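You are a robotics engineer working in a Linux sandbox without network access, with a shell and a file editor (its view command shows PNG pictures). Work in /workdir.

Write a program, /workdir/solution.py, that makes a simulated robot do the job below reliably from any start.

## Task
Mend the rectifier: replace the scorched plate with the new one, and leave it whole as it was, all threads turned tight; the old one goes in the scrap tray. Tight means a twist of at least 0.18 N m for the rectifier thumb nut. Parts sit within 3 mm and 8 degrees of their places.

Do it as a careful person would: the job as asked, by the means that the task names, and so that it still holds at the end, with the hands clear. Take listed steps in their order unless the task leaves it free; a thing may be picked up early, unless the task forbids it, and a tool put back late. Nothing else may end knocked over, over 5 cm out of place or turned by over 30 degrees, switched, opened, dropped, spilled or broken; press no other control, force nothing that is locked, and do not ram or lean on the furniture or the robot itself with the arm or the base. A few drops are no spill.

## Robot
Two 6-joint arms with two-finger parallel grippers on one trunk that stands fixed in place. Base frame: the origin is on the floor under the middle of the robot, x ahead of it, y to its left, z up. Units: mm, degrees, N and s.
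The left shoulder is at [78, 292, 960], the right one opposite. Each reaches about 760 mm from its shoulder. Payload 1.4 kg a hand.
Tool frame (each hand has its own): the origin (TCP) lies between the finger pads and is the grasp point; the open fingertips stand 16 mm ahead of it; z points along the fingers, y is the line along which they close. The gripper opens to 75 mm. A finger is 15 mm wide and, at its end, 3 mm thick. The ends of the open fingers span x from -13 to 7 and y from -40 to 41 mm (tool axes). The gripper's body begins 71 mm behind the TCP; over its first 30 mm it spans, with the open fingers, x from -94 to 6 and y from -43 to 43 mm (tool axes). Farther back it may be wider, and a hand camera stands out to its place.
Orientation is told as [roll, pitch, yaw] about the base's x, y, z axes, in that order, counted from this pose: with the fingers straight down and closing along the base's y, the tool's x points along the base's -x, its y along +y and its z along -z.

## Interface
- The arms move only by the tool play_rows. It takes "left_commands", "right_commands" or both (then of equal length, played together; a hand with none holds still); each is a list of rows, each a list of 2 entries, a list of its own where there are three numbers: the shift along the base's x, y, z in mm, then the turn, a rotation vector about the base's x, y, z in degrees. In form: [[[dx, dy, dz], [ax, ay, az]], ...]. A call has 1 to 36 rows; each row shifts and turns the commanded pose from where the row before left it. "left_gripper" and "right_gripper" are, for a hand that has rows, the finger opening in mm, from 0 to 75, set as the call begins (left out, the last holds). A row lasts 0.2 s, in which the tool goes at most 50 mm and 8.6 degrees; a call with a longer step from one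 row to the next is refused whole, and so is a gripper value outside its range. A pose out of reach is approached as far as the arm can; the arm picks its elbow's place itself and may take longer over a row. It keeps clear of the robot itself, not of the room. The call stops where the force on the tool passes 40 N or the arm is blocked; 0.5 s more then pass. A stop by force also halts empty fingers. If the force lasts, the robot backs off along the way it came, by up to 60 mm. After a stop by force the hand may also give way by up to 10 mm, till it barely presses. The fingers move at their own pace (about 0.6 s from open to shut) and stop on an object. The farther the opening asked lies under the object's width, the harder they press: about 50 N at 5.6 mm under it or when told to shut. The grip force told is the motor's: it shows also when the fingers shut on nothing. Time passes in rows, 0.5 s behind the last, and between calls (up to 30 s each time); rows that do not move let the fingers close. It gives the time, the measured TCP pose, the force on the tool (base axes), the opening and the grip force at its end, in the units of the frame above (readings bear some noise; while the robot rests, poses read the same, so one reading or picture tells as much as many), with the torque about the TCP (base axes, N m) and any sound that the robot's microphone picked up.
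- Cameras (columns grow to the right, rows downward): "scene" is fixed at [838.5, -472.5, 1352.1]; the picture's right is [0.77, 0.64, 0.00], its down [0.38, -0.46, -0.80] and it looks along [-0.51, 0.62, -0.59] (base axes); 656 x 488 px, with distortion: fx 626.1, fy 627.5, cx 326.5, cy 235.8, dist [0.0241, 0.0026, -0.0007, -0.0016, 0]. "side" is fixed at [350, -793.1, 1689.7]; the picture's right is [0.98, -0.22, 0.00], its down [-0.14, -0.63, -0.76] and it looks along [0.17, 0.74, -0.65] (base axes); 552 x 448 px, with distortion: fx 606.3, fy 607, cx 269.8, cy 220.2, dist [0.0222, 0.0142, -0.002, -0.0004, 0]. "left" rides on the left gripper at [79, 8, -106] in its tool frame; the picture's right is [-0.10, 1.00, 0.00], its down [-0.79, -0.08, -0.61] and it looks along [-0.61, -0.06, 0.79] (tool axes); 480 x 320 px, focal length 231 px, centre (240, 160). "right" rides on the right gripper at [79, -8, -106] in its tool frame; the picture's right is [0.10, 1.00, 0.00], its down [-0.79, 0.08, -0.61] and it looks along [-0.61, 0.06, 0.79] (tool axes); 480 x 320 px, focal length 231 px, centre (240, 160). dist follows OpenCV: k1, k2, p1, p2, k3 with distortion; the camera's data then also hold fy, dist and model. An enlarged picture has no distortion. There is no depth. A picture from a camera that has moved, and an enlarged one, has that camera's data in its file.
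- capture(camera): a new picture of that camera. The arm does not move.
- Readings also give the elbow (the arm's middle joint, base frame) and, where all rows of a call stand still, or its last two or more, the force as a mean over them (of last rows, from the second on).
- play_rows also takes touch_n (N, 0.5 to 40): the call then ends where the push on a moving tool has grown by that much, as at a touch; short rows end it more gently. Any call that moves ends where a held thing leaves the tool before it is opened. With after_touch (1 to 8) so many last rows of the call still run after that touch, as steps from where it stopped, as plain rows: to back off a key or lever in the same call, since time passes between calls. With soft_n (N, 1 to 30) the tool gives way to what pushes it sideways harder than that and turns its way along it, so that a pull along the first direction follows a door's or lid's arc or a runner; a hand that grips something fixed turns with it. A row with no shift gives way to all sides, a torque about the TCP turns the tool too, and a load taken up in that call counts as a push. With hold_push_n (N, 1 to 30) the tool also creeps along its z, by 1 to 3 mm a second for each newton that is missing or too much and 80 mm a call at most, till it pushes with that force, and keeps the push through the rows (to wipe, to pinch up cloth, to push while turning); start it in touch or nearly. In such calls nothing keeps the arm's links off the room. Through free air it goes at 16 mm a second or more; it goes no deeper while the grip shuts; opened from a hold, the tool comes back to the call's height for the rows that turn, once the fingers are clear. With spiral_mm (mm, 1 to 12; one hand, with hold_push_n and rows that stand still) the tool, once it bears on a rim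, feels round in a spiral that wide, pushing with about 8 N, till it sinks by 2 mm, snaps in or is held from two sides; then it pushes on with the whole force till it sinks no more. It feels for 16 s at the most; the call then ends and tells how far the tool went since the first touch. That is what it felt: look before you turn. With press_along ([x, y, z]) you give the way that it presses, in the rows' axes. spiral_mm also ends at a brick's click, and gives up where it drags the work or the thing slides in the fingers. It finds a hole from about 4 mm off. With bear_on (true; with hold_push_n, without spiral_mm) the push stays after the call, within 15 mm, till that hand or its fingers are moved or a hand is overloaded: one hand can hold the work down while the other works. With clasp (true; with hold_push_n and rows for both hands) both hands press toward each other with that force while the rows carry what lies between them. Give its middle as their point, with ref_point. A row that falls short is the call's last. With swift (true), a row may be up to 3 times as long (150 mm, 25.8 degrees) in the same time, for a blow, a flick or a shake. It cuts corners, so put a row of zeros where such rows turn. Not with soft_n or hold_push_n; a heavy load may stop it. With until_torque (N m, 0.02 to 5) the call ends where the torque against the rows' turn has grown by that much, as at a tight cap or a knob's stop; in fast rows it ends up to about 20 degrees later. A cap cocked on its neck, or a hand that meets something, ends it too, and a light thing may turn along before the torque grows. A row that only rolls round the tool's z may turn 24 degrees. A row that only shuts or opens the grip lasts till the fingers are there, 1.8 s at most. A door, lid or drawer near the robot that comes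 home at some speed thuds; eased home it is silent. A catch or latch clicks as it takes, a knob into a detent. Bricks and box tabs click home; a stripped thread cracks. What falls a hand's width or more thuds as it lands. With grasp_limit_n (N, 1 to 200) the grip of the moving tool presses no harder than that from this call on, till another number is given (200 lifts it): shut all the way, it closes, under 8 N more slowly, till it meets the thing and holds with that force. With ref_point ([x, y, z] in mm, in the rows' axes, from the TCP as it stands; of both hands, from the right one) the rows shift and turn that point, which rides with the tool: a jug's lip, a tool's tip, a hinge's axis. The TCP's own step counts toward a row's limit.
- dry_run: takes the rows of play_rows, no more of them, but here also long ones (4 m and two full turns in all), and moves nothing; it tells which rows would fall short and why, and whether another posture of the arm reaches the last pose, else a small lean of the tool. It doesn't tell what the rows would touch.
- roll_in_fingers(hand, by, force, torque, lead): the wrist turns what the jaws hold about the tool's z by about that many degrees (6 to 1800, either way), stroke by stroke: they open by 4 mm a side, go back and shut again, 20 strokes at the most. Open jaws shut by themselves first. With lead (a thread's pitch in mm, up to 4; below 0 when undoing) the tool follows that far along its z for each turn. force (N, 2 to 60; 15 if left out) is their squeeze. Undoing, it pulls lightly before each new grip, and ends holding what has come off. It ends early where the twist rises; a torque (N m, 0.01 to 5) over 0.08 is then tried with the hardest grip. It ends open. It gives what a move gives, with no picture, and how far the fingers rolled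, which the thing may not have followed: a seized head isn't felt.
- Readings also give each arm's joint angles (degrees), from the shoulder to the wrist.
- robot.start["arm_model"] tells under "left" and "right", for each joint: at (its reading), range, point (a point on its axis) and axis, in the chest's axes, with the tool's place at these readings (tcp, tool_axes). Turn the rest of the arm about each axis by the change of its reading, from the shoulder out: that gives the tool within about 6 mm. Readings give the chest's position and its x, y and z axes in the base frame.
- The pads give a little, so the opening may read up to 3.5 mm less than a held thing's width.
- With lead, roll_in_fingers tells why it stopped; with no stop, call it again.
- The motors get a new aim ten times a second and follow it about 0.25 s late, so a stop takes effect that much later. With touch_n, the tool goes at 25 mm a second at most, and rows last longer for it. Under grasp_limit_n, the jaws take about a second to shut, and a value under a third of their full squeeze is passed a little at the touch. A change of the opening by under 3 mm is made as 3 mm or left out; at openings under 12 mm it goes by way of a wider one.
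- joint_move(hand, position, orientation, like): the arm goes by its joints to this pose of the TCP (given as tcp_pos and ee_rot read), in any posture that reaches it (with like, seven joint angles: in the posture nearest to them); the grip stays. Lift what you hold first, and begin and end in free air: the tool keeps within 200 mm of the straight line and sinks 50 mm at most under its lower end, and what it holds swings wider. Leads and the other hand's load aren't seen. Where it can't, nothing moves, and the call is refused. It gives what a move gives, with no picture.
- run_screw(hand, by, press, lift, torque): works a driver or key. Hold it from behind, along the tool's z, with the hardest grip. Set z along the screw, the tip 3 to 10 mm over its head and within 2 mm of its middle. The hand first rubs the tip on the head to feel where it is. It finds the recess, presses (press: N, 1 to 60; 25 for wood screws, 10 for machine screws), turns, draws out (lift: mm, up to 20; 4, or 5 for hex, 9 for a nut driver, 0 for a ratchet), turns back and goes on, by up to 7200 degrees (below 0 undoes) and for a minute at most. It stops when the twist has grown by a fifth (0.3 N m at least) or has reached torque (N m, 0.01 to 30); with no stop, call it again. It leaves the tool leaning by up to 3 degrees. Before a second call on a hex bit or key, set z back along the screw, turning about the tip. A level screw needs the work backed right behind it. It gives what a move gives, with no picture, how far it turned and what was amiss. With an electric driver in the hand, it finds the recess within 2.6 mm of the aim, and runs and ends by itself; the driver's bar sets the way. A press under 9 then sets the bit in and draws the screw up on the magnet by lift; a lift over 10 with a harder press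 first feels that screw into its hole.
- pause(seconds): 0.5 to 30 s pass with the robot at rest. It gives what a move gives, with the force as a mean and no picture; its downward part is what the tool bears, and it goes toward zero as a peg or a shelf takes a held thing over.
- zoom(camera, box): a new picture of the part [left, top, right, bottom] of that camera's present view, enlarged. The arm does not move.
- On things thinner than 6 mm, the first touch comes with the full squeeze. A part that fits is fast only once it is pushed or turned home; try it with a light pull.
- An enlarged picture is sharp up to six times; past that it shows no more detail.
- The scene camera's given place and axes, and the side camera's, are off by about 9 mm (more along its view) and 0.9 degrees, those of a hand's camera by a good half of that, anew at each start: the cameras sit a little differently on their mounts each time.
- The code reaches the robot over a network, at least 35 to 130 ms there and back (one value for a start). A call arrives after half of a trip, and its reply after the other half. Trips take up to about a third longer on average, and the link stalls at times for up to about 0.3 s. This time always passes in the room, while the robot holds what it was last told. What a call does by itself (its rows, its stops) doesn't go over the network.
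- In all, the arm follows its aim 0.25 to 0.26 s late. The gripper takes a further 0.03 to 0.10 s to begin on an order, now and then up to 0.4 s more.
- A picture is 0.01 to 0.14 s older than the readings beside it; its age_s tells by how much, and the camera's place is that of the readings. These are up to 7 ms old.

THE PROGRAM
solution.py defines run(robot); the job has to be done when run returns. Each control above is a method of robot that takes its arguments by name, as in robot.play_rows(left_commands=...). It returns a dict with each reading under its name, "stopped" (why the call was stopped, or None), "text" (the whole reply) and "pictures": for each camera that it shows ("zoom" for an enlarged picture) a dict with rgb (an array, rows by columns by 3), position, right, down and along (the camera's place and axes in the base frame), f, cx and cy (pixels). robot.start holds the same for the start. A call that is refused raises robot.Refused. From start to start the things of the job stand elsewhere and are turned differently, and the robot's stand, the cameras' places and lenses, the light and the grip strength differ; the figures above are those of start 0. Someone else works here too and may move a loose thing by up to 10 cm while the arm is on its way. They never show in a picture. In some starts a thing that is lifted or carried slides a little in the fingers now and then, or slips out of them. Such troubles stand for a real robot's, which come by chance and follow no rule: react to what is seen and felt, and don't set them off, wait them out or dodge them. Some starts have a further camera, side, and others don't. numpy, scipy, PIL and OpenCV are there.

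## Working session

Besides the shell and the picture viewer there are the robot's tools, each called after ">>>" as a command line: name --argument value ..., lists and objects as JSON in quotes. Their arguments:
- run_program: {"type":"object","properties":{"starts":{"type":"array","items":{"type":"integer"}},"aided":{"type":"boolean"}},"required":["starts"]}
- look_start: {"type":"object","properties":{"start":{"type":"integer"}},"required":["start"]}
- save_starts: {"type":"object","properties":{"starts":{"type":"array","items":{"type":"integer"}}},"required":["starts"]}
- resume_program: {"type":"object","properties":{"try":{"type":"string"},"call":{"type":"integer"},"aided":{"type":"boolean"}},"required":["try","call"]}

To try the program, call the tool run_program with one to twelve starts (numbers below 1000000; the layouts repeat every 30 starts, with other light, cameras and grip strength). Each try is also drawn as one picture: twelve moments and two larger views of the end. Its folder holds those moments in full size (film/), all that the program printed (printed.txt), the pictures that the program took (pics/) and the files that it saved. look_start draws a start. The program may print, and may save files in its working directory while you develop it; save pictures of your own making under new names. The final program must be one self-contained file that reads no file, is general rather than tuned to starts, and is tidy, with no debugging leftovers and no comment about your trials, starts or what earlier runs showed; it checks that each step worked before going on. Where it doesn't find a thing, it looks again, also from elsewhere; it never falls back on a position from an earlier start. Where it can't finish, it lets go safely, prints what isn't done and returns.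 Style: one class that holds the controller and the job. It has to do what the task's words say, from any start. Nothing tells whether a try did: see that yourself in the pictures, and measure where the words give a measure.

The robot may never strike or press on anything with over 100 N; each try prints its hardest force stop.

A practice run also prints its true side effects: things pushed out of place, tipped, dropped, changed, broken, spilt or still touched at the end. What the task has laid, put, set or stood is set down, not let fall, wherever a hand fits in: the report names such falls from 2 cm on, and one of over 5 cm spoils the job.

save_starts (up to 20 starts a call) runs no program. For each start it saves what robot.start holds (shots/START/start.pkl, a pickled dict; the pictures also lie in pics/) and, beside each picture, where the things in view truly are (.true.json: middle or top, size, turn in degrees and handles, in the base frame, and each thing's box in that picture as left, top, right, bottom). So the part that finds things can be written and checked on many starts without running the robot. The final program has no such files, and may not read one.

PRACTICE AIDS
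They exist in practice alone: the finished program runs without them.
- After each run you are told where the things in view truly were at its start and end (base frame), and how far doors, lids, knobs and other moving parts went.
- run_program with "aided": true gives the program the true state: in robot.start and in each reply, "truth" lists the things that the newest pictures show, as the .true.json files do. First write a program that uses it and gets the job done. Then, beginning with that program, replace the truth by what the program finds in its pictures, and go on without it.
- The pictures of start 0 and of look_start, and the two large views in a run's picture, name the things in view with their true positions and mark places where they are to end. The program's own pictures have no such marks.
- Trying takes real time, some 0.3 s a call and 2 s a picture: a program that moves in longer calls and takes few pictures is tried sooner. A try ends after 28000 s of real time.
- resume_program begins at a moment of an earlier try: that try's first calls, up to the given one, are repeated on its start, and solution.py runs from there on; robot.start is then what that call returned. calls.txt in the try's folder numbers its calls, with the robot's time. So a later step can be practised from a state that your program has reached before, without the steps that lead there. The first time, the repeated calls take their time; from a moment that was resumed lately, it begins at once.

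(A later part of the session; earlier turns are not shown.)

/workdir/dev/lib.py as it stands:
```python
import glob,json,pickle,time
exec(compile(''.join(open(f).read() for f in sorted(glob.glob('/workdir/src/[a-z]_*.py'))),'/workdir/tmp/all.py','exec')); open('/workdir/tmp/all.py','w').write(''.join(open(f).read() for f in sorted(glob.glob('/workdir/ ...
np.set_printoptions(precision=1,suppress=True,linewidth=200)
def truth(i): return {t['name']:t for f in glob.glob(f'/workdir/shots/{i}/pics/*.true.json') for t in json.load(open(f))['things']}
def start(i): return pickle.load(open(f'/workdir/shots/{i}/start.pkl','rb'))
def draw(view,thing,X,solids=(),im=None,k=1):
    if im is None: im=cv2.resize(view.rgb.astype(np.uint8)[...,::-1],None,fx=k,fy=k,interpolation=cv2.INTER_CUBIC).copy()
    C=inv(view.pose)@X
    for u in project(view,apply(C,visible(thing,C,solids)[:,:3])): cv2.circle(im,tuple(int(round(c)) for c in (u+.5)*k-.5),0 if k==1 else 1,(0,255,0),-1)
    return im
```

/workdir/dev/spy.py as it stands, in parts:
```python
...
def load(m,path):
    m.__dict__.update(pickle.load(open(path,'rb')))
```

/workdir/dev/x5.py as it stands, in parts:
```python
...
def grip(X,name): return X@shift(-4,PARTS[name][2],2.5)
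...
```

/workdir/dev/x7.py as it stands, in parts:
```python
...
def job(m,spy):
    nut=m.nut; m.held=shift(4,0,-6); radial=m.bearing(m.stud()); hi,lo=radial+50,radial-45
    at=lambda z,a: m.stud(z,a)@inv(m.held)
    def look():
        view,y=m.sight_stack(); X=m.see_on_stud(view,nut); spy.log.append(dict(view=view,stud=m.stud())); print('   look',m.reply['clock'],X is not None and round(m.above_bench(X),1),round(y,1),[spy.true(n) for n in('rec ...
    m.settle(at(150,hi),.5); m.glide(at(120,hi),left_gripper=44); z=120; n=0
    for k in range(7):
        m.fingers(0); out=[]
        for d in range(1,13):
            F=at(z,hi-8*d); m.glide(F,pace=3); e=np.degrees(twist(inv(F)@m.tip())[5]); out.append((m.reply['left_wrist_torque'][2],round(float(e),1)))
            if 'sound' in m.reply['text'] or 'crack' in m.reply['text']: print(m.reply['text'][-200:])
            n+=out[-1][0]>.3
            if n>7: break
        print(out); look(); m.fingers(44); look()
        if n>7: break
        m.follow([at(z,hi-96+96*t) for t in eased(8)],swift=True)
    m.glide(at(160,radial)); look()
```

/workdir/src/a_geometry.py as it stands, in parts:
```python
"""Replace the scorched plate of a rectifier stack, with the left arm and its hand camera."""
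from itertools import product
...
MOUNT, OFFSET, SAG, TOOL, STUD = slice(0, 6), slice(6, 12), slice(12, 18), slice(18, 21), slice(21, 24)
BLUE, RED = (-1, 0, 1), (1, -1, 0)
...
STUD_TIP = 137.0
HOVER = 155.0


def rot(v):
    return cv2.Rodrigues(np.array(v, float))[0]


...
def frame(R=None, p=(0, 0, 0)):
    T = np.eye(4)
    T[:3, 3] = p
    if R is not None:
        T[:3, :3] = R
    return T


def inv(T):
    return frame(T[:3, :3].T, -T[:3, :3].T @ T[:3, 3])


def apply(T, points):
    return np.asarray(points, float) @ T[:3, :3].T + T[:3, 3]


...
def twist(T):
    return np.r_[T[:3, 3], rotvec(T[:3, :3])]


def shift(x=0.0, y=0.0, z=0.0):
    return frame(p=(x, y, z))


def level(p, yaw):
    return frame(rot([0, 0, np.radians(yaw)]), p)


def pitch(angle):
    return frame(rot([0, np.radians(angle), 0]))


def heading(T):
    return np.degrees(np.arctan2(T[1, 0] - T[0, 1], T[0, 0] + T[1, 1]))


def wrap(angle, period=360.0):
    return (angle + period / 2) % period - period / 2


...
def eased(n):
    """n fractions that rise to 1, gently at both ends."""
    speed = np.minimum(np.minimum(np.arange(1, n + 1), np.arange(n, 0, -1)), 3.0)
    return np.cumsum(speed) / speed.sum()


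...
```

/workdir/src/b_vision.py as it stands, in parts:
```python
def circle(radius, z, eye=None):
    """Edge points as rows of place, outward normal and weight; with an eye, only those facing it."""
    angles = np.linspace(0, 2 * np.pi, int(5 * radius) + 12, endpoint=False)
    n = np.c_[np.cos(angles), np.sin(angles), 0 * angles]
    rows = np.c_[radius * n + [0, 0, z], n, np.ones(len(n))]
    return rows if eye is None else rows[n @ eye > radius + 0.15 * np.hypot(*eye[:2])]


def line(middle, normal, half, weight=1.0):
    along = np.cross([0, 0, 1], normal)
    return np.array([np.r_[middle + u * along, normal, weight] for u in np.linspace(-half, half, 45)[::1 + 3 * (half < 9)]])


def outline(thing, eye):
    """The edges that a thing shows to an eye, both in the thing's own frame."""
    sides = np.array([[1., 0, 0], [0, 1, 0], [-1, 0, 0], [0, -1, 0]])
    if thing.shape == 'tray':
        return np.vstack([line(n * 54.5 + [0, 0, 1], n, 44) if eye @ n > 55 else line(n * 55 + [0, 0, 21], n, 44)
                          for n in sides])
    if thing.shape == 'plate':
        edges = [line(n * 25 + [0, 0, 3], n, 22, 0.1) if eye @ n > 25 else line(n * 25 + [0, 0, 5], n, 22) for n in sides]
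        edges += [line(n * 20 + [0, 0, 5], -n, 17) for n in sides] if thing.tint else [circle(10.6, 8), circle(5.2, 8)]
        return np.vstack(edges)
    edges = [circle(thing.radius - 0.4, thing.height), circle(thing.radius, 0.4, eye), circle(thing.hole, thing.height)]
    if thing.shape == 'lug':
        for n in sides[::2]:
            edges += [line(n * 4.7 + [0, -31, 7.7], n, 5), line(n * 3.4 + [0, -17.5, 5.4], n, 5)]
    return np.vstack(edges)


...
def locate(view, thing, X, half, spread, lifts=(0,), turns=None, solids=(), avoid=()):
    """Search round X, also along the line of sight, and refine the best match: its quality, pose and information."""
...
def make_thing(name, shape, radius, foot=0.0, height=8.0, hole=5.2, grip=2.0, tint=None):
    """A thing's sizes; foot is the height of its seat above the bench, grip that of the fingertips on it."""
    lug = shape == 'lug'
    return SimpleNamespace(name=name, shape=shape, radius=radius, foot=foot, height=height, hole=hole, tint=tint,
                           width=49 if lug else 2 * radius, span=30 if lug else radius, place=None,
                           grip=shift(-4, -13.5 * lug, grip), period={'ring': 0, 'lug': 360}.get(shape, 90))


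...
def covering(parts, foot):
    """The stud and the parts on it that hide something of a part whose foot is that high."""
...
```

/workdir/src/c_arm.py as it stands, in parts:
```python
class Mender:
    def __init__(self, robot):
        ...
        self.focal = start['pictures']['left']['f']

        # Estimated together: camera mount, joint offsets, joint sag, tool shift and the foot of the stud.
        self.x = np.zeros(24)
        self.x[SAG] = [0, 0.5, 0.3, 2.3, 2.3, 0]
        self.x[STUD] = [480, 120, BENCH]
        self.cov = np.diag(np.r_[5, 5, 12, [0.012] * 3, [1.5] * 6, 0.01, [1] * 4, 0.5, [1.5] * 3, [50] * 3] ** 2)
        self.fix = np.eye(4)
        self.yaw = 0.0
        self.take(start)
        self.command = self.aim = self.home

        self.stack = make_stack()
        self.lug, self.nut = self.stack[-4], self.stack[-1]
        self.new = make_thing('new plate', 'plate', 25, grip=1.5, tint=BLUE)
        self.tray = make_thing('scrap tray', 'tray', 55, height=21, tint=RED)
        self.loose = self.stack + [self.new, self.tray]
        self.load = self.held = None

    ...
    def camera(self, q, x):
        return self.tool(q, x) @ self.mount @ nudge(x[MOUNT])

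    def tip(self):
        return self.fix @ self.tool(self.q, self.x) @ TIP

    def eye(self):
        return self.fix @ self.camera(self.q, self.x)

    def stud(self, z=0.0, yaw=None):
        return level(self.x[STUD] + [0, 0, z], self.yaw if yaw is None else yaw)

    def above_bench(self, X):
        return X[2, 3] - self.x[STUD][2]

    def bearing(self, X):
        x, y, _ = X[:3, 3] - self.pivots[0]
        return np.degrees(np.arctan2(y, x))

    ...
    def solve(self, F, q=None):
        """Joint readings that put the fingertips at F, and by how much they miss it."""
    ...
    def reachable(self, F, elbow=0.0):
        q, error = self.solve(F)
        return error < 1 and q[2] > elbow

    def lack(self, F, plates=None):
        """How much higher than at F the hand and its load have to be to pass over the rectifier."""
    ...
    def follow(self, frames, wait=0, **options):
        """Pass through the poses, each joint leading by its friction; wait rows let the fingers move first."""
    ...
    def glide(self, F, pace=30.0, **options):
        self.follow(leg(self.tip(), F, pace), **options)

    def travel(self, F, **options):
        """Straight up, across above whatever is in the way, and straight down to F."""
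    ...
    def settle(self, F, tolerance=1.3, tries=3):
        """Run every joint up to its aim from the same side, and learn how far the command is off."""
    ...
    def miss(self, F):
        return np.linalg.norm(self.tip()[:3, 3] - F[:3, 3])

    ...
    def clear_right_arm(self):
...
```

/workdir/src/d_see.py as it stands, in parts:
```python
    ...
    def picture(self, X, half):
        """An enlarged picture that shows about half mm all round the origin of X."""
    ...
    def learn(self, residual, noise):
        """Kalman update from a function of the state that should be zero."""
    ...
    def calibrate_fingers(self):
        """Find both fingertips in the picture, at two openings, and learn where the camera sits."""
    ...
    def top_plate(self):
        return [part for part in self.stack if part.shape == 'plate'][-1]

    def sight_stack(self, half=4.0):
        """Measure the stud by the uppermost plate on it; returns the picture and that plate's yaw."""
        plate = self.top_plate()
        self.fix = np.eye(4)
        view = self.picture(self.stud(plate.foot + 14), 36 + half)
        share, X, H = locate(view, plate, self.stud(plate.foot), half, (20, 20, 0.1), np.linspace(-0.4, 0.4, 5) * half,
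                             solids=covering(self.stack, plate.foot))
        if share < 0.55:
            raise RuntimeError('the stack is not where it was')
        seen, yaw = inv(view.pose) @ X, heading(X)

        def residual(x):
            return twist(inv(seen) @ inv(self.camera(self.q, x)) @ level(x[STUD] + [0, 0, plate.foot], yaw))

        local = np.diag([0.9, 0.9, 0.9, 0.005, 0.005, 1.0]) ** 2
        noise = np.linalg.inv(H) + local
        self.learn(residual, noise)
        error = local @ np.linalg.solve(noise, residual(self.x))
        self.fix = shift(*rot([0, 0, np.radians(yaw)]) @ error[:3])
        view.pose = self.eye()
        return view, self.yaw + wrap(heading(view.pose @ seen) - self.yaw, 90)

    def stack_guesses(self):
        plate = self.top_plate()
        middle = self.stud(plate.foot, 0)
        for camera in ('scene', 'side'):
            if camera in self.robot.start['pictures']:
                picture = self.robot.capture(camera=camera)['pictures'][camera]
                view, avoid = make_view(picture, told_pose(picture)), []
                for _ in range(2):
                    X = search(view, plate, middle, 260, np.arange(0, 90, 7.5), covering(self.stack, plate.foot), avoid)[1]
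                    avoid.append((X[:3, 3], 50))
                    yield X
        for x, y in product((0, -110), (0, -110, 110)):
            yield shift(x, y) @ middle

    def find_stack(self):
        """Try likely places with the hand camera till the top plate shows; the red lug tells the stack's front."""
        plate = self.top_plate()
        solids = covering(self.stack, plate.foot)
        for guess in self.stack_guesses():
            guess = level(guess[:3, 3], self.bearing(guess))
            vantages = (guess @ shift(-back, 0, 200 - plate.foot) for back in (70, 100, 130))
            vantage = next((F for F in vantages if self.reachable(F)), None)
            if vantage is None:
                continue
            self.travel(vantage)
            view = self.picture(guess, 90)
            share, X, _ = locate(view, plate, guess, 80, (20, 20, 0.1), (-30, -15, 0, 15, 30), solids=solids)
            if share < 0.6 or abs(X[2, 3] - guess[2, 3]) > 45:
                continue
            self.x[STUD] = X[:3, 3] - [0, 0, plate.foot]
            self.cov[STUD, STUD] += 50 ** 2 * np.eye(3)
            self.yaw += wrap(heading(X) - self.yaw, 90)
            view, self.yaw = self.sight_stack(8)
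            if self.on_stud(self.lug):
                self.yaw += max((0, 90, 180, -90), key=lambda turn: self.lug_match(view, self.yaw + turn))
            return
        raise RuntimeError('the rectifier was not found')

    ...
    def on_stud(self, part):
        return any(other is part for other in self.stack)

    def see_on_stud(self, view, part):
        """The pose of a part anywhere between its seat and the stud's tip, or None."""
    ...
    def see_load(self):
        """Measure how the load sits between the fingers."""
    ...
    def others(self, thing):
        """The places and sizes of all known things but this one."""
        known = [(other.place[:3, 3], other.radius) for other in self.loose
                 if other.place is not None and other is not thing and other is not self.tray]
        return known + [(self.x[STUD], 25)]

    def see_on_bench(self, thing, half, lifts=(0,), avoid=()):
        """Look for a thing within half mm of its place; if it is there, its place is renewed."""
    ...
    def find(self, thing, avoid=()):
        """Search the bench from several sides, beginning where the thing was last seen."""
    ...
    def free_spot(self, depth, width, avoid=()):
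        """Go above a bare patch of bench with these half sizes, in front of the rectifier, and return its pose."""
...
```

View /workdir/tmp/a.png

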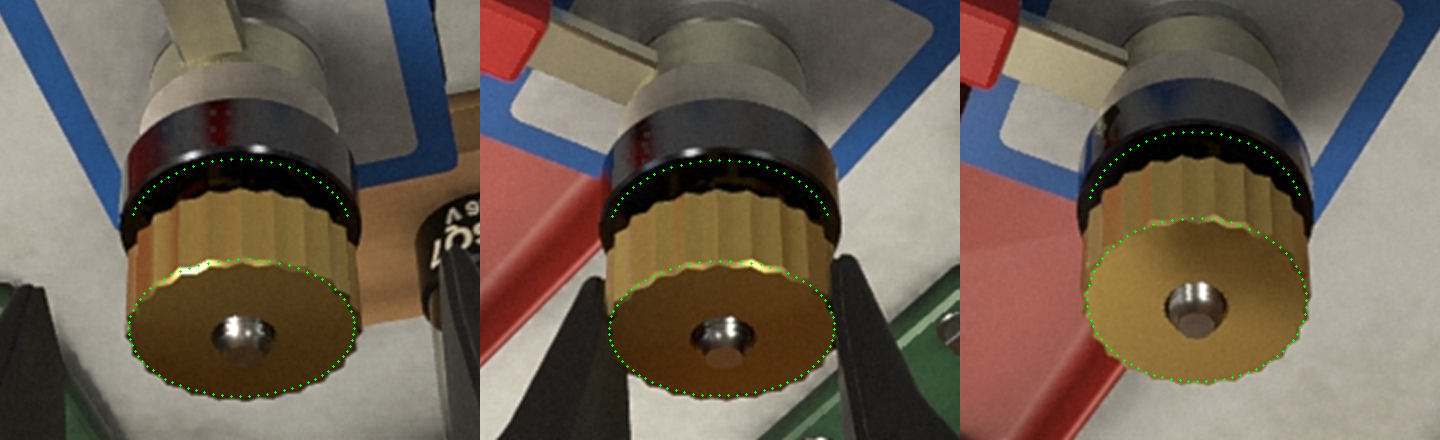

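```bash
cd /workdir
python3 - <<'E'
s=open('src/b_vision.py').read()
s=s.replace("circle(thing.radius, 0.4, eye), circle(thing.hole, thing.height)]","circle(thing.hole, thing.height),\n             circle(thing.radius, max(0.4, thing.height - 9.7), eye)]")
s=s.replace("line(n * 54.5 + [0, 0, 1], n, 44) if eye @ n > 55 else line(n * 55 + [0, 0, 21], n, 44)","line(n * 54 + [0, 0, 1], n, 44) if eye @ n > 55 else line(n * 54.5 + [0, 0, 19], n, 44)")
s=s.replace("span=30 if lug else radius, place=None,","span=30 if lug else radius, place=None, moved=False,")
open('src/b_vision.py','w').write(s)
s=open('src/c_arm.py').read()
s=s.replace("height=21, tint=RED","height=19, tint=RED")
s=s.replace("        self.yaw = 0.0\n","        self.yaw = self.drift = 0.0\n")
open('src/c_arm.py','w').write(s)
s=open('src/d_see.py').read()
a=s.index("    def sight_stack"); b=s.index("    def stack_guesses")
s=s[:a]+'''    def locate_top_plate(self, view, guess, half):
        """The uppermost plate's pose and information matrix; it is scorched if its frame does not show blue."""
        plate, lifts = self.top_plate(), np.linspace(-0.4, 0.4, 5) * half
        known = plate.tint
        for plate.tint in (BLUE, None) if known and not plate.moved and half < 10 else (known,):
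            quality, X, H = locate(view, plate, guess, half, (20, 20, 0.1), lifts, solids=covering(self.stack, plate.foot))
            if quality > 0.58:
                return X, H
        plate.tint = known
        raise RuntimeError('the stack is not where it was')

    def sight_stack(self, half=4.0):
        """Measure the stud by the uppermost plate on it, and return the picture."""
        plate = self.top_plate()
        self.fix = np.eye(4)
        view = self.picture(self.stud(plate.foot + 14), 36 + half)
        X, H = self.locate_top_plate(view, self.stud(plate.foot), half)
        seen, yaw = inv(view.pose) @ X, heading(X)

        def residual(x):
            return twist(inv(seen) @ inv(self.camera(self.q, x)) @ level(x[STUD] + [0, 0, plate.foot], yaw))

        local = np.diag([0.9, 0.9, 0.9, 0.005, 0.005, 1.0]) ** 2
        noise = np.linalg.inv(H) + local
        self.cov[STUD, STUD] += np.diag([self.drift, self.drift, 0]) ** 2
        self.learn(residual, noise)
        error = local @ np.linalg.solve(noise, residual(self.x))
        self.fix = shift(*rot([0, 0, np.radians(yaw)]) @ error[:3])
        view.pose = self.eye()
        if not plate.moved:
            self.yaw += wrap(heading(view.pose @ seen) - self.yaw, 90)
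        return view

'''+s[b:]
a=s.index("            view = self.picture(guess, 90)"); b=s.index("            if self.on_stud(self.lug)")
s=s[:a]+'''            try:
                X = self.locate_top_plate(self.picture(guess, 90), guess, 80)[0]
                if abs(X[2, 3] - guess[2, 3]) > 45:
                    continue
                self.x[STUD] = X[:3, 3] - [0, 0, plate.foot]
                self.cov[STUD, STUD] += 50 ** 2 * np.eye(3)
                self.yaw += wrap(heading(X) - self.yaw, 90)
                view = self.sight_stack(12)
            except RuntimeError:
                continue
'''+s[b:]
s=s.replace('''        plate = self.top_plate()
        solids = covering(self.stack, plate.foot)
        for guess in''','''        plate = self.top_plate()
        for guess in''')
s=s.replace("share","quality")
s=s.replace("if quality < (0.4 if thing is self.tray else 0.58):","if quality < (0.45 if thing is self.tray else 0.56):")
open('src/d_see.py','w').write(s)
E
cat > src/e_job.py <<'E'
    # ---- handling parts

    def holding(self):
        return self.load is not None and -3.7 < self.gap - self.load.width < 1

    def load_height(self):
        if not self.holding():
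            raise RuntimeError('it slipped out of the fingers')
        return self.above_bench(self.tip() @ self.held)

    def over_stack(self, offset, z, yaw=None, **options):
        """Bring a point of the hand above the stud and measure the stack, which may have been moved."""
        self.travel(self.stud(z, yaw) @ offset, **options)
        try:
            return self.sight_stack()
        except RuntimeError:
            self.find_stack()
            self.travel(self.stud(z, yaw) @ offset)
            return self.sight_stack(12)

    def grasp(self, part, X):
        F = X @ part.grip
        self.glide(F, pace=8)
        if self.miss(F) > 1.3:
            self.settle(F, 1.5, tries=2)
        self.fingers(0)
        error = (inv(F) @ self.tip())[:3, 3]
        self.load, self.held = part, shift(-error[0], 0, -error[2]) @ inv(part.grip)
        if not self.holding():
            raise RuntimeError('the fingers missed it')

    def release(self, gap=None):
        self.fingers(gap or self.load.opening)
        self.load = None

    def lift_off(self):
        """Draw the load straight up off the stud."""
        yaw = heading(self.tip() @ self.held)
        self.glide(self.stud(STUD_TIP + 11, yaw) @ inv(self.held), pace=6)
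        self.load_height()

    def take_off(self, part):
        if part is self.nut:
            self.unscrew()
        else:
            view = self.over_stack(part.grip, HOVER - 5, left_gripper=part.opening)
            X = self.see_on_stud(view, part)
            if X is None:
                raise RuntimeError('it is not on the stud')
            self.glide(shift(z=14) @ X @ part.grip, pace=15)
            self.sight_stack()
            seated = self.above_bench(X) < part.foot + 3.5
            self.grasp(part, self.stud(part.foot - 0.5 if seated else self.above_bench(X), heading(X)))
        self.stack.pop()
        part.moved = True
        self.lift_off()

    def way_to_grip(self, part):
        """The part's pose, turned by its symmetry so that the hand gets at it best."""
        X = level(part.place[:3, 3], heading(part.place) if part.period else self.yaw)
        fingers = list(product((0, 10, 20), np.array([-1, 1]) * (part.opening / 2 + 2), [0]))

        def cost(X):
            points = apply(X @ part.grip, fingers)
            crowding = sum(max(0, radius + 4 - np.hypot(*(points - middle)[:, :2].T).min())
                           for middle, radius in self.others(part))
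            return abs(wrap(heading(X) - self.yaw)) + 20 * crowding

        for X in sorted((X @ level((0, 0, 0), turn) for turn in range(0, 360, part.period or 15)), key=cost):
            if self.lack(X @ part.grip) < 4 and self.reachable(shift(z=25) @ X @ part.grip):
                return X
        raise RuntimeError('the hand cannot get at it')

    def pick_up(self, part):
        mistaken = []
        for _ in range(8):
            if part.place is None:
                self.find(part, mistaken)
            part.place = X = self.way_to_grip(part)
            self.travel(shift(z=22) @ X @ part.grip, left_gripper=part.opening)
            if not self.see_on_bench(part, 25, (-6, 0, 6)):
                mistaken.append((X[:3, 3], 10))
                self.find(part, mistaken)
                continue
            before, X = X, self.way_to_grip(part)
            if np.linalg.norm(twist(inv(before) @ X) * [1, 1, 1, 0, 0, 60]) < 10:
                self.grasp(part, X)
                part.moved, part.place = True, None
                return
        raise RuntimeError('it does not stay in one place')

    def park(self, part):
        middle = shift(y=-part.grip[1, 3])
        X = self.free_spot(part.radius + 5, part.opening / 2 + 2) @ middle
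        self.see_load()
        F = X @ inv(self.held)
        self.travel(shift(z=max(1.0, 2 - self.above_bench(F))) @ F)
        self.load_height()
        part.place = self.tip() @ self.held
        self.release()
        self.glide(shift(z=22) @ self.tip(), pace=12)
        if not self.see_on_bench(part, 12):
            raise RuntimeError('it does not lie where it was put')

    def lower(self, z, yaw, offset=(0, 0), pace=3.0):
        """Lower the load along the stud; tells whether it got there."""
        self.glide(self.stud(z, yaw) @ shift(*offset) @ inv(self.held), pace)
        return self.load_height() < z + 4

    def put_on(self, part):
        yaw = self.nut_arc()[1] - 20 if part is self.nut else None
        for offset in ((0, 0), (0, 0), (1.5, 0), (-1.5, 0), (0, 1.5), (0, -1.5), (3, 0), (-3, 0)):
            self.over_stack(inv(self.held), STUD_TIP + 13, yaw)
            self.see_load()
            self.settle(self.stud(STUD_TIP + 4, yaw) @ shift(*offset) @ inv(self.held), 1.0)
            if self.lower(STUD_TIP - 8, yaw, offset):
                break
            self.lift_off()
        else:
            raise RuntimeError('it does not go onto the stud')
        seat = part.foot + 6 * (part is self.nut)
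        for z in np.linspace(STUD_TIP - 8, seat, 2 + int((STUD_TIP - 8 - seat) / 14))[1:]:
            if not any(self.lower(z, yaw, offset, 4) for offset in ((0, 0), (2, 0), (0, 2), (-2, 0), (0, -2), (0, 0))):
                raise RuntimeError('it sticks on the stud')
        self.stack.append(part)
        self.release()
        self.glide(shift(z=16) @ self.tip(), pace=12)
        X = self.see_on_stud(self.sight_stack(), part)
        if X is None or self.above_bench(X) > seat + 4 or abs(heading(inv(self.stud()) @ X)) > 5:
            raise RuntimeError('it does not sit right')

    def place_in_tray(self):
        """Where the fingertips can let the plate go: as low, level and central as reach and the rectifier allow."""
        tray = self.tray.place
        corners = list(product((-25, 25), (-25, 25), [4]))
        for tilt, height in ((0, 2), (8, 6), (14, 10), (20, 13), (26, 15), (30, 26), (36, 36)):
            for turn in (0, 10, -10, 20, -20, 30, -30, 45, -45, 60):
                poses = [level(apply(tray, (x, y, 4 + height)), self.bearing(tray) + turn) @ pitch(-tilt)
                         for x, y in product(range(-18, 19, 6), repeat=2)]
                poses = [X for X in poses if abs(apply(inv(tray) @ X, corners)[:, :2]).max() < 46
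                         and self.lack(X @ inv(self.held)) < 0]
                for cost in (lambda X: np.hypot(*(X - tray)[:2, 3]), self.distance):
                    if poses and self.reachable(shift(z=10) @ min(poses, key=cost) @ inv(self.held), 36):
                        return min(poses, key=cost) @ inv(self.held)
        raise RuntimeError('the scrap tray is out of reach')

    def scrap(self, plate):
        for _ in range(5):
            before, F = self.tray.place, self.place_in_tray()
            lookout = level(F[:3, 3], heading(F)) @ shift(-25, 0, 45) @ frame(level((0, 0, 0), -heading(F))[:3, :3] @ F[:3, :3])
            lookout = shift(z=max(0, self.lack(lookout))) @ lookout
            self.travel(lookout)
            if not self.see_on_bench(self.tray, 40):
                self.find(self.tray)
            elif np.hypot(*(self.tray.place - before)[:2, 3]) < 20:
                break
        else:
            raise RuntimeError('the scrap tray does not stay in one place')
        self.see_load()
        self.travel(self.place_in_tray())
        self.load_height()
        plate.place = level(np.r_[self.tip()[:2, 3], self.tray.place[2, 3] + 4], heading(self.tip()))
        self.release(62)
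        self.travel(lookout)
        if not self.see_on_bench(plate, 30) or abs(inv(self.tray.place) @ plate.place)[:2, 3].max() > 35:
            raise RuntimeError('it does not lie in the tray')

    def recover(self, part):
        """After a trouble: set down what is still held, or find out whether the part is on the stud."""
        near = np.hypot(*(self.tip() - self.stud())[:2, 3]) < 25
        if self.holding():
            if self.on_stud(part):
                self.release()
            else:
                if near:
                    self.lift_off()
                return self.park(part)
        if self.load is part and not self.on_stud(part) and part.place is None:
            part.place = level(np.r_[self.tip()[:2, 3], self.x[STUD][2]], self.yaw)
        self.load = None
        self.fingers(part.opening)
        self.travel(self.stud(HOVER) @ part.grip)
        self.stack = [other for other in self.stack if other is not part]
        if self.see_on_stud(self.picture(self.stud(part.foot + 20), 50), part) is not None:
            self.stack.append(part)
            part.place = None

    def bring(self, part, deliver):
        """Take a part from wherever it is and deliver it, trying again after a trouble."""
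        for attempt in range(7):
            try:
                if attempt:
                    self.recover(part)
                self.take_off(part) if self.on_stud(part) else self.pick_up(part)
                return deliver(part)
            except (RuntimeError, self.robot.Refused) as trouble:
                print(f'{part.name}: {trouble}')
        raise RuntimeError(f'the {part.name} could not be brought to its place')

    # ---- the thumb nut

    def nut_arc(self):
        """The least and the greatest yaw at which the hand can grip the nut."""
        yaws = self.bearing(self.stud()) + np.arange(-65, 66, 5)
        yaws = [yaw for yaw in yaws if self.reachable(self.stud(130, yaw) @ self.nut.grip, 36)]
        if len(yaws) < 8:
            raise RuntimeError('the nut is out of reach')
        return yaws[0], yaws[-1]

    def nut_height(self, expected):
        X = self.see_on_stud(self.sight_stack(), self.nut)
        return expected if X is None else self.above_bench(X)

    def open_round_nut(self, z, yaw):
        F = self.stud(z, yaw) @ self.nut.grip
        if self.miss(F) > 2.5 or abs(heading(inv(F) @ self.tip())) > 5:
            self.glide(F, pace=8)
            self.settle(F, 1.5, tries=2)

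    def stroke(self, start, end, z, press, **options):
        """Shut on the nut and turn it, bearing down by press mm so that the block keeps its place."""
        yaws = start + (end - start) * eased(2 + int(abs(end - start) / 15))
        frames = [self.stud(z - press, yaw) @ self.nut.grip for yaw in (start, *yaws)]
        self.load, self.held = self.nut, inv(self.nut.grip)
        self.follow(frames + [self.stud(z, end) @ self.nut.grip], wait=3, left_gripper=0, swift=True, **options)
        self.load_height()

    def swing_back(self, z, end):
        start, self.load = heading(self.tip()), None
        yaws = start + wrap(end - start) * eased(2 + int(abs(wrap(end - start)) / 18))
        self.follow([self.stud(z, yaw) @ self.nut.grip for yaw in yaws], wait=3, left_gripper=44, swift=True)

    def comes_off(self, z, yaw):
        """Pull lightly at the nut; tells whether it follows."""
        before = self.load_height()
        self.glide(self.stud(z + 9, yaw) @ self.nut.grip, pace=4)
        if self.load_height() > before + 4.5:
            return True
        self.glide(self.stud(z, yaw) @ self.nut.grip, pace=6)
        return False

    def unscrew(self):
        self.over_stack(self.nut.grip, HOVER - 8, left_gripper=44)
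        low, high = self.nut_arc()
        z = self.nut.foot
        self.swing_back(HOVER - 12, low)
        for k in range(60):
            if k % 3 == 0:
                z = self.nut_height(z)
            self.open_round_nut(z, low)
            self.stroke(low, high, z, PRESS if k == 0 else 0)
            z = min(z + (high - low) / 360, self.nut.foot + 7)
            if z > self.nut.foot + 5 and self.comes_off(z, high):
                return
            self.swing_back(z, low)
        raise RuntimeError('it does not come off')

    def tighten(self, z, yaw):
        """Turn on in small steps while bearing down; tells whether the twist got well past the one asked for."""
        self.open_round_nut(z, yaw)
        self.fingers(0)
        self.load, twists = self.nut, []
        for turn in range(0, 85, 6):
            self.glide(self.stud(z - PRESS, yaw - turn) @ self.nut.grip, pace=5)
            twists.append(self.reply['left_wrist_torque'][2])
            if len(twists) > 2 and np.mean(twists[-2:]) > TWIST:
                break
        self.load_height()
        self.glide(self.stud(z, heading(self.tip())) @ self.nut.grip, pace=5)
        self.release(44)
        return np.mean(twists[-2:]) > TWIST

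    def screw_on(self):
        low, high = self.nut_arc()
        z = self.nut.foot + 6
        self.swing_back(z + 12, high)
        for k in range(70):
            if k % 3 == 0:
                z = self.nut_height(z)
            near = z < self.nut.foot + 2
            self.open_round_nut(z, high)
            self.stroke(high, low, z, PRESS if near else 2.5, until_torque=0.25)
            z = max(z - (high - low) / 360, self.nut.foot)
            resisted = self.reply['stopped'] or self.reply['left_wrist_torque'][2] > 0.15
            self.swing_back(z, high)
            if resisted and near and self.tighten(z, high):
                return
        raise RuntimeError('the thumb nut does not get tight')

    # ---- the job

    def look_round(self, views):
        for turn, back, z in views:
            F = self.stud(z, self.bearing(self.stud()) + turn) @ shift(-back)
            if self.reachable(F):
                self.over_stack(shift(-back), z, heading(F), left_gripper=60)

    def prepare(self):
        """Find the things, and learn where the camera and the fingertips truly are."""
        self.clear_right_arm()
        self.find_stack()
        self.look_round(((40, 25, 175), (-45, 25, 175), (-20, 20, 170)))
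        self.find(self.new)
        self.find(self.tray)
        tried = []
        while len(tried) < 4:
            X = self.free_spot(30, 50, tried)
            self.travel(X @ shift(-25, 0, 25))
            if self.calibrate_fingers():
                break
            tried.append(X[:3, 3])
        else:
            raise RuntimeError('the fingertips do not show in the picture')
        self.look_round(((-20, 10, 155), (45, 5, 150), (-45, 5, 150)))
        self.drift = 1.0

    def withdraw(self):
        self.travel(self.stud(HOVER + 30, self.bearing(self.stud())) @ shift(-130), left_gripper=60)

    def mend(self):
        todo = ['find the things', 'take the stack apart', 'scrap the scorched plate', 'fit the new plate',
                'put the stack together', 'tighten the thumb nut']
        try:
            self.prepare()
            todo.pop(0)
            parked = []
            while self.stack[-1].shape != 'plate' or self.stack[-1].tint:
                if len(self.stack) == 1:
                    raise RuntimeError('no plate looks scorched')
                parked.append(self.stack[-1])
                self.bring(parked[-1], self.park)
            todo.pop(0)
            self.new.foot = self.stack[-1].foot
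            self.stack[-1].name = 'scorched plate'
            self.bring(self.stack[-1], self.scrap)
            todo.pop(0)
            self.bring(self.new, self.put_on)
            todo.pop(0)
            for part in reversed(parked):
                self.bring(part, self.put_on)
            todo.pop(0)
            self.screw_on()
            todo.pop(0)
            self.withdraw()
            print('The rectifier is mended.')
        except (RuntimeError, self.robot.Refused) as trouble:
            print(f'Stopped: {trouble}. Not done: {", ".join(todo)}.')


def run(robot):
    Mender(robot).mend()
E
python3 - <<'E'
s=open('/workdir/src/b_vision.py').read()
s=s.replace("grip=shift(-4, -13.5 * lug, grip),","opening=min(2 * radius + 22 + 27 * lug, 75), grip=shift(-4, -13.5 * lug, grip),\n                          ")
open('/workdir/src/b_vision.py','w').write(s)
s=open('/workdir/src/a_geometry.py').read()
s=s.replace("HOVER = 155.0\n","HOVER = 155.0\nPRESS = 12.0\nTWIST = 0.33\n")
open('/workdir/src/a_geometry.py','w').write(s)
E
cat > tmp/t.py <<'E'
import sys; sys.path.insert(0,'/workdir/dev')
from lib import *
def fake(i):
    m=Mender(SimpleNamespace(start=start(i),Refused=KeyError)); T=truth(i); c=T['scorched plate']['centre']; m.x[STUD]=[c[0],c[1],740]; m.yaw=-45.
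    m.tray.place=level([*T['scrap']['top'][:2],740],T['scrap']['yaw']); m.new.place=level([*T['new plate']['centre'][:2],756],-45); m.worst=0; m.rows=0
    def play(cs,**k):
        m.q=m.command=cs[-1]; m.rows+=len(cs); m.minj4=min(getattr(m,'minj4',99),min(c[2] for c in cs))
    m.play=play; m.picture=lambda X,h: None
    return m
import builtins
def bb(view,X):
    g=np.arange(-280,281,2.); grid=np.stack(np.meshgrid(g,g),-1); bare=grid[...,1]>-188
    for t in m.loose:
        if t.place is not None:
            P=apply(inv(t.place@shift(y=t.grip[1,3]))@X,np.dstack([grid,0*g[:,None]+0*g])); r=5*(t is m.new)+6
            bare&=~((abs(P[...,0])<t.radius+r)&(abs(P[...,1])<t.width/2+r))
    return grid,bare,bare|True
import lib; lib.bare_bench=bb
for i in range(30):
    m=fake(i); t0=time.time(); out=f'{i:2d} '
    try:
        m.travel(m.stud(155)); X=m.free_spot(30,50); out+=str((inv(m.stud())@X)[:2,3].round().astype(int))+' | '
        for _ in range(6):
            p=m.stack.pop(); m.load=p; m.held=inv(p.grip); m.travel(m.stud(150)@p.grip); X=m.free_spot(p.radius+5,p.opening/2+2); out+=str((inv(m.stud())@X)[:2,3].round().astype(int)); p.place=X@shift(y=-p.grip[1,3]); m.travel(p.place@p.grip); m.load=None
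        p=m.stack.pop(); m.load=p; m.held=inv(p.grip); m.travel(m.stud(150)@p.grip); m.see_on_bench=lambda *a: True; m.see_load=lambda: 0; m.load_height=lambda: 0; m.minj4=99
        F=m.place_in_tray(); out+=' tray tilt %.0f z %.0f'%(np.degrees(np.arccos(F[2,2])),F[2,3]-744); m.scrap(p); m.load=None; m.travel(shift(z=22)@m.way_to_grip(m.new)@m.new.grip); out+=' j4 %.0f'%m.minj4; a=m.nut_arc(); out+=' arc %.0f'%(a[1]-a[0]); m.withdraw()
    except RuntimeError as e: out+=' !! '+str(e)
    print(out,'%.0fs'%(time.time()-t0))
E
python3 tmp/t.py
```

```text
 0 [  -4 -104] | [-92 -40][  -4 -104][  36 -104][ -44 -104][-92 -96][ 76 -80] tray tilt 14 z 10 j4 33 arc 120 6s
 1 [  -4 -104] | [-92 -40][  -4 -104][  36 -104][ -44 -104][-92 -96][  -4 -144] tray tilt 8 z 7 j4 47 arc 130 4s
 2 [  -4 -104] | [-92 -40][  -4 -104][  36 -104][ -44 -104][ 84 -80][-84 -80] tray tilt 20 z 13 j4 38 arc 130 9s
 3 [  -4 -104] | [-92 -40][  -4 -104][  36 -104][ -44 -104][-92 -96][  68 -104] tray tilt 0 z 4 j4 58 arc 130 3s
 4 [  -4 -104] | [-92 -40][  -4 -104][  36 -104][ -44 -104][-92 -96][ 68 -88] tray tilt 8 z 7 j4 37 arc 130 5s
 5 [  -4 -104] | [-92 -40][  -4 -104][  36 -104][ -44 -104][-92 -96][ 76 -80] tray tilt 8 z 7 j4 40 arc 130 7s
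 6 [  -4 -104] | [-92 -40][  -4 -104][  36 -104][ -44 -104][ 84 -80][-84 -80] tray tilt 14 z 10 j4 40 arc 130 8s
 7 [  -4 -104] | [-92 -40][  -4 -104][  36 -104][ -44 -104][ 84 -88][-84 -80] tray tilt 14 z 10 j4 45 arc 130 6s
 8 [  -4 -104] | [-92 -40][  -4 -104][  36 -104][ -44 -104][ 84 -96][-84 -80] tray tilt 30 z 25 j4 39 arc 120 14s
 9 [-84 -80] | [-92 -40][ -44 -104][-84 -88][116 -80][-140  -80][ -36 -144] tray tilt 0 z 4 j4 74 arc 130 2s
10 [  -4 -104] | [-92 -40][  -4 -104][  36 -104][ -44 -104][-92 -96][ 76 -80] tray tilt 14 z 10 j4 52 arc 130 8s
11 [  -4 -104] | [-92 -40][  -4 -104][  36 -104][ -44 -104][-92 -96][ 76 -80] tray tilt 20 z 13 j4 40 arc 130 9s
12 [  -4 -104] | [-92 -40][  -4 -104][  36 -104][ -44 -104][-92 -96][  -4 -144] tray tilt 20 z 13 j4 37 arc 90 13s
13 [  -4 -104] | [-92 -40][  -4 -104][  36 -104][ -44 -104][ 84 -80][-84 -80] tray tilt 0 z 4 j4 34 arc 130 4s
14 [  -4 -104] | [-92 -40][  -4 -104][  36 -104][ -44 -104][-92 -96][ 76 -80] tray tilt 8 z 7 j4 43 arc 130 7s
15 [  -4 -104] | [-92 -40][  -4 -104][  36 -104][ -44 -104][ 84 -80][-84 -80] tray tilt 20 z 13 j4 42 arc 130 12s
16 [  -4 -104] | [-92 -40][  -4 -104][  36 -104][ -44 -104][-92 -96][ 76 -80] tray tilt 0 z 4 j4 29 arc 130 5s
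17 [  -4 -104] | [-92 -40][  -4 -104][  36 -104][ -44 -104][-92 -96][  68 -120] tray tilt 0 z 4 j4 44 arc 130 3s
18 [  -4 -104] | [-92 -40][  -4 -104][  36 -104][ -44 -104][-92 -96][ 68 -88] tray tilt 0 z 4 j4 40 arc 130 3s
19 [  -4 -104] | [-92 -40][  -4 -104][  36 -104][ -44 -104][-92 -96][ 76 -80] tray tilt 20 z 13 j4 46 arc 130 6s
20 [  -4 -104] | [-92 -40][  -4 -104][  36 -104][ -44 -104][-92 -96][ 76 -80] tray tilt 0 z 4 j4 39 arc 130 2s
21 [  -4 -104] | [-92 -40][  -4 -104][  36 -104][ -44 -104][-92 -96][  -4 -144] tray tilt 20 z 13 j4 35 arc 90 8s
22 [  -4 -104] | [-92 -40][  -4 -104][  36 -104][ -44 -104][-92 -96][  -4 -144] tray tilt 8 z 7 j4 40 arc 130 5s
23 [  -4 -104] | [-92 -40][  -4 -104][  36 -104][ -44 -104][ 84 -80][-84 -80] tray tilt 0 z 4 j4 29 arc 130 3s
24 [  -4 -104] | [-92 -40][  -4 -104][  36 -104][ -44 -104][-92 -96][ 76 -80] tray tilt 0 z 4 j4 37 arc 130 2s
25 [  -4 -104] | [-92 -40][  -4 -104][  36 -104][ -44 -104][-92 -96][ 76 -80] tray tilt 0 z 4 j4 39 arc 130 3s
26 [  -4 -104] | [-92 -40][  -4 -104][  36 -104][ -44 -104][-92 -96][ 76 -80] tray tilt 0 z 4 j4 36 arc 130 3s
27 [  -4 -104] | [-92 -40][  -4 -104][  36 -104][ -44 -104][-92 -96][ 76 -80] tray tilt 0 z 4 j4 30 arc 130 3s
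28 [  -4 -104] | [-92 -40][  -4 -104][  36 -104][ -44 -104][-92 -96][ 76 -80] tray tilt 8 z 7 j4 34 arc 130 4s
29 [  -4 -104] | [-92 -40][  -4 -104][  36 -104][ -44 -104][-92 -96][ 76 -80] tray tilt 0 z 4 j4 29 arc 130 3s
```

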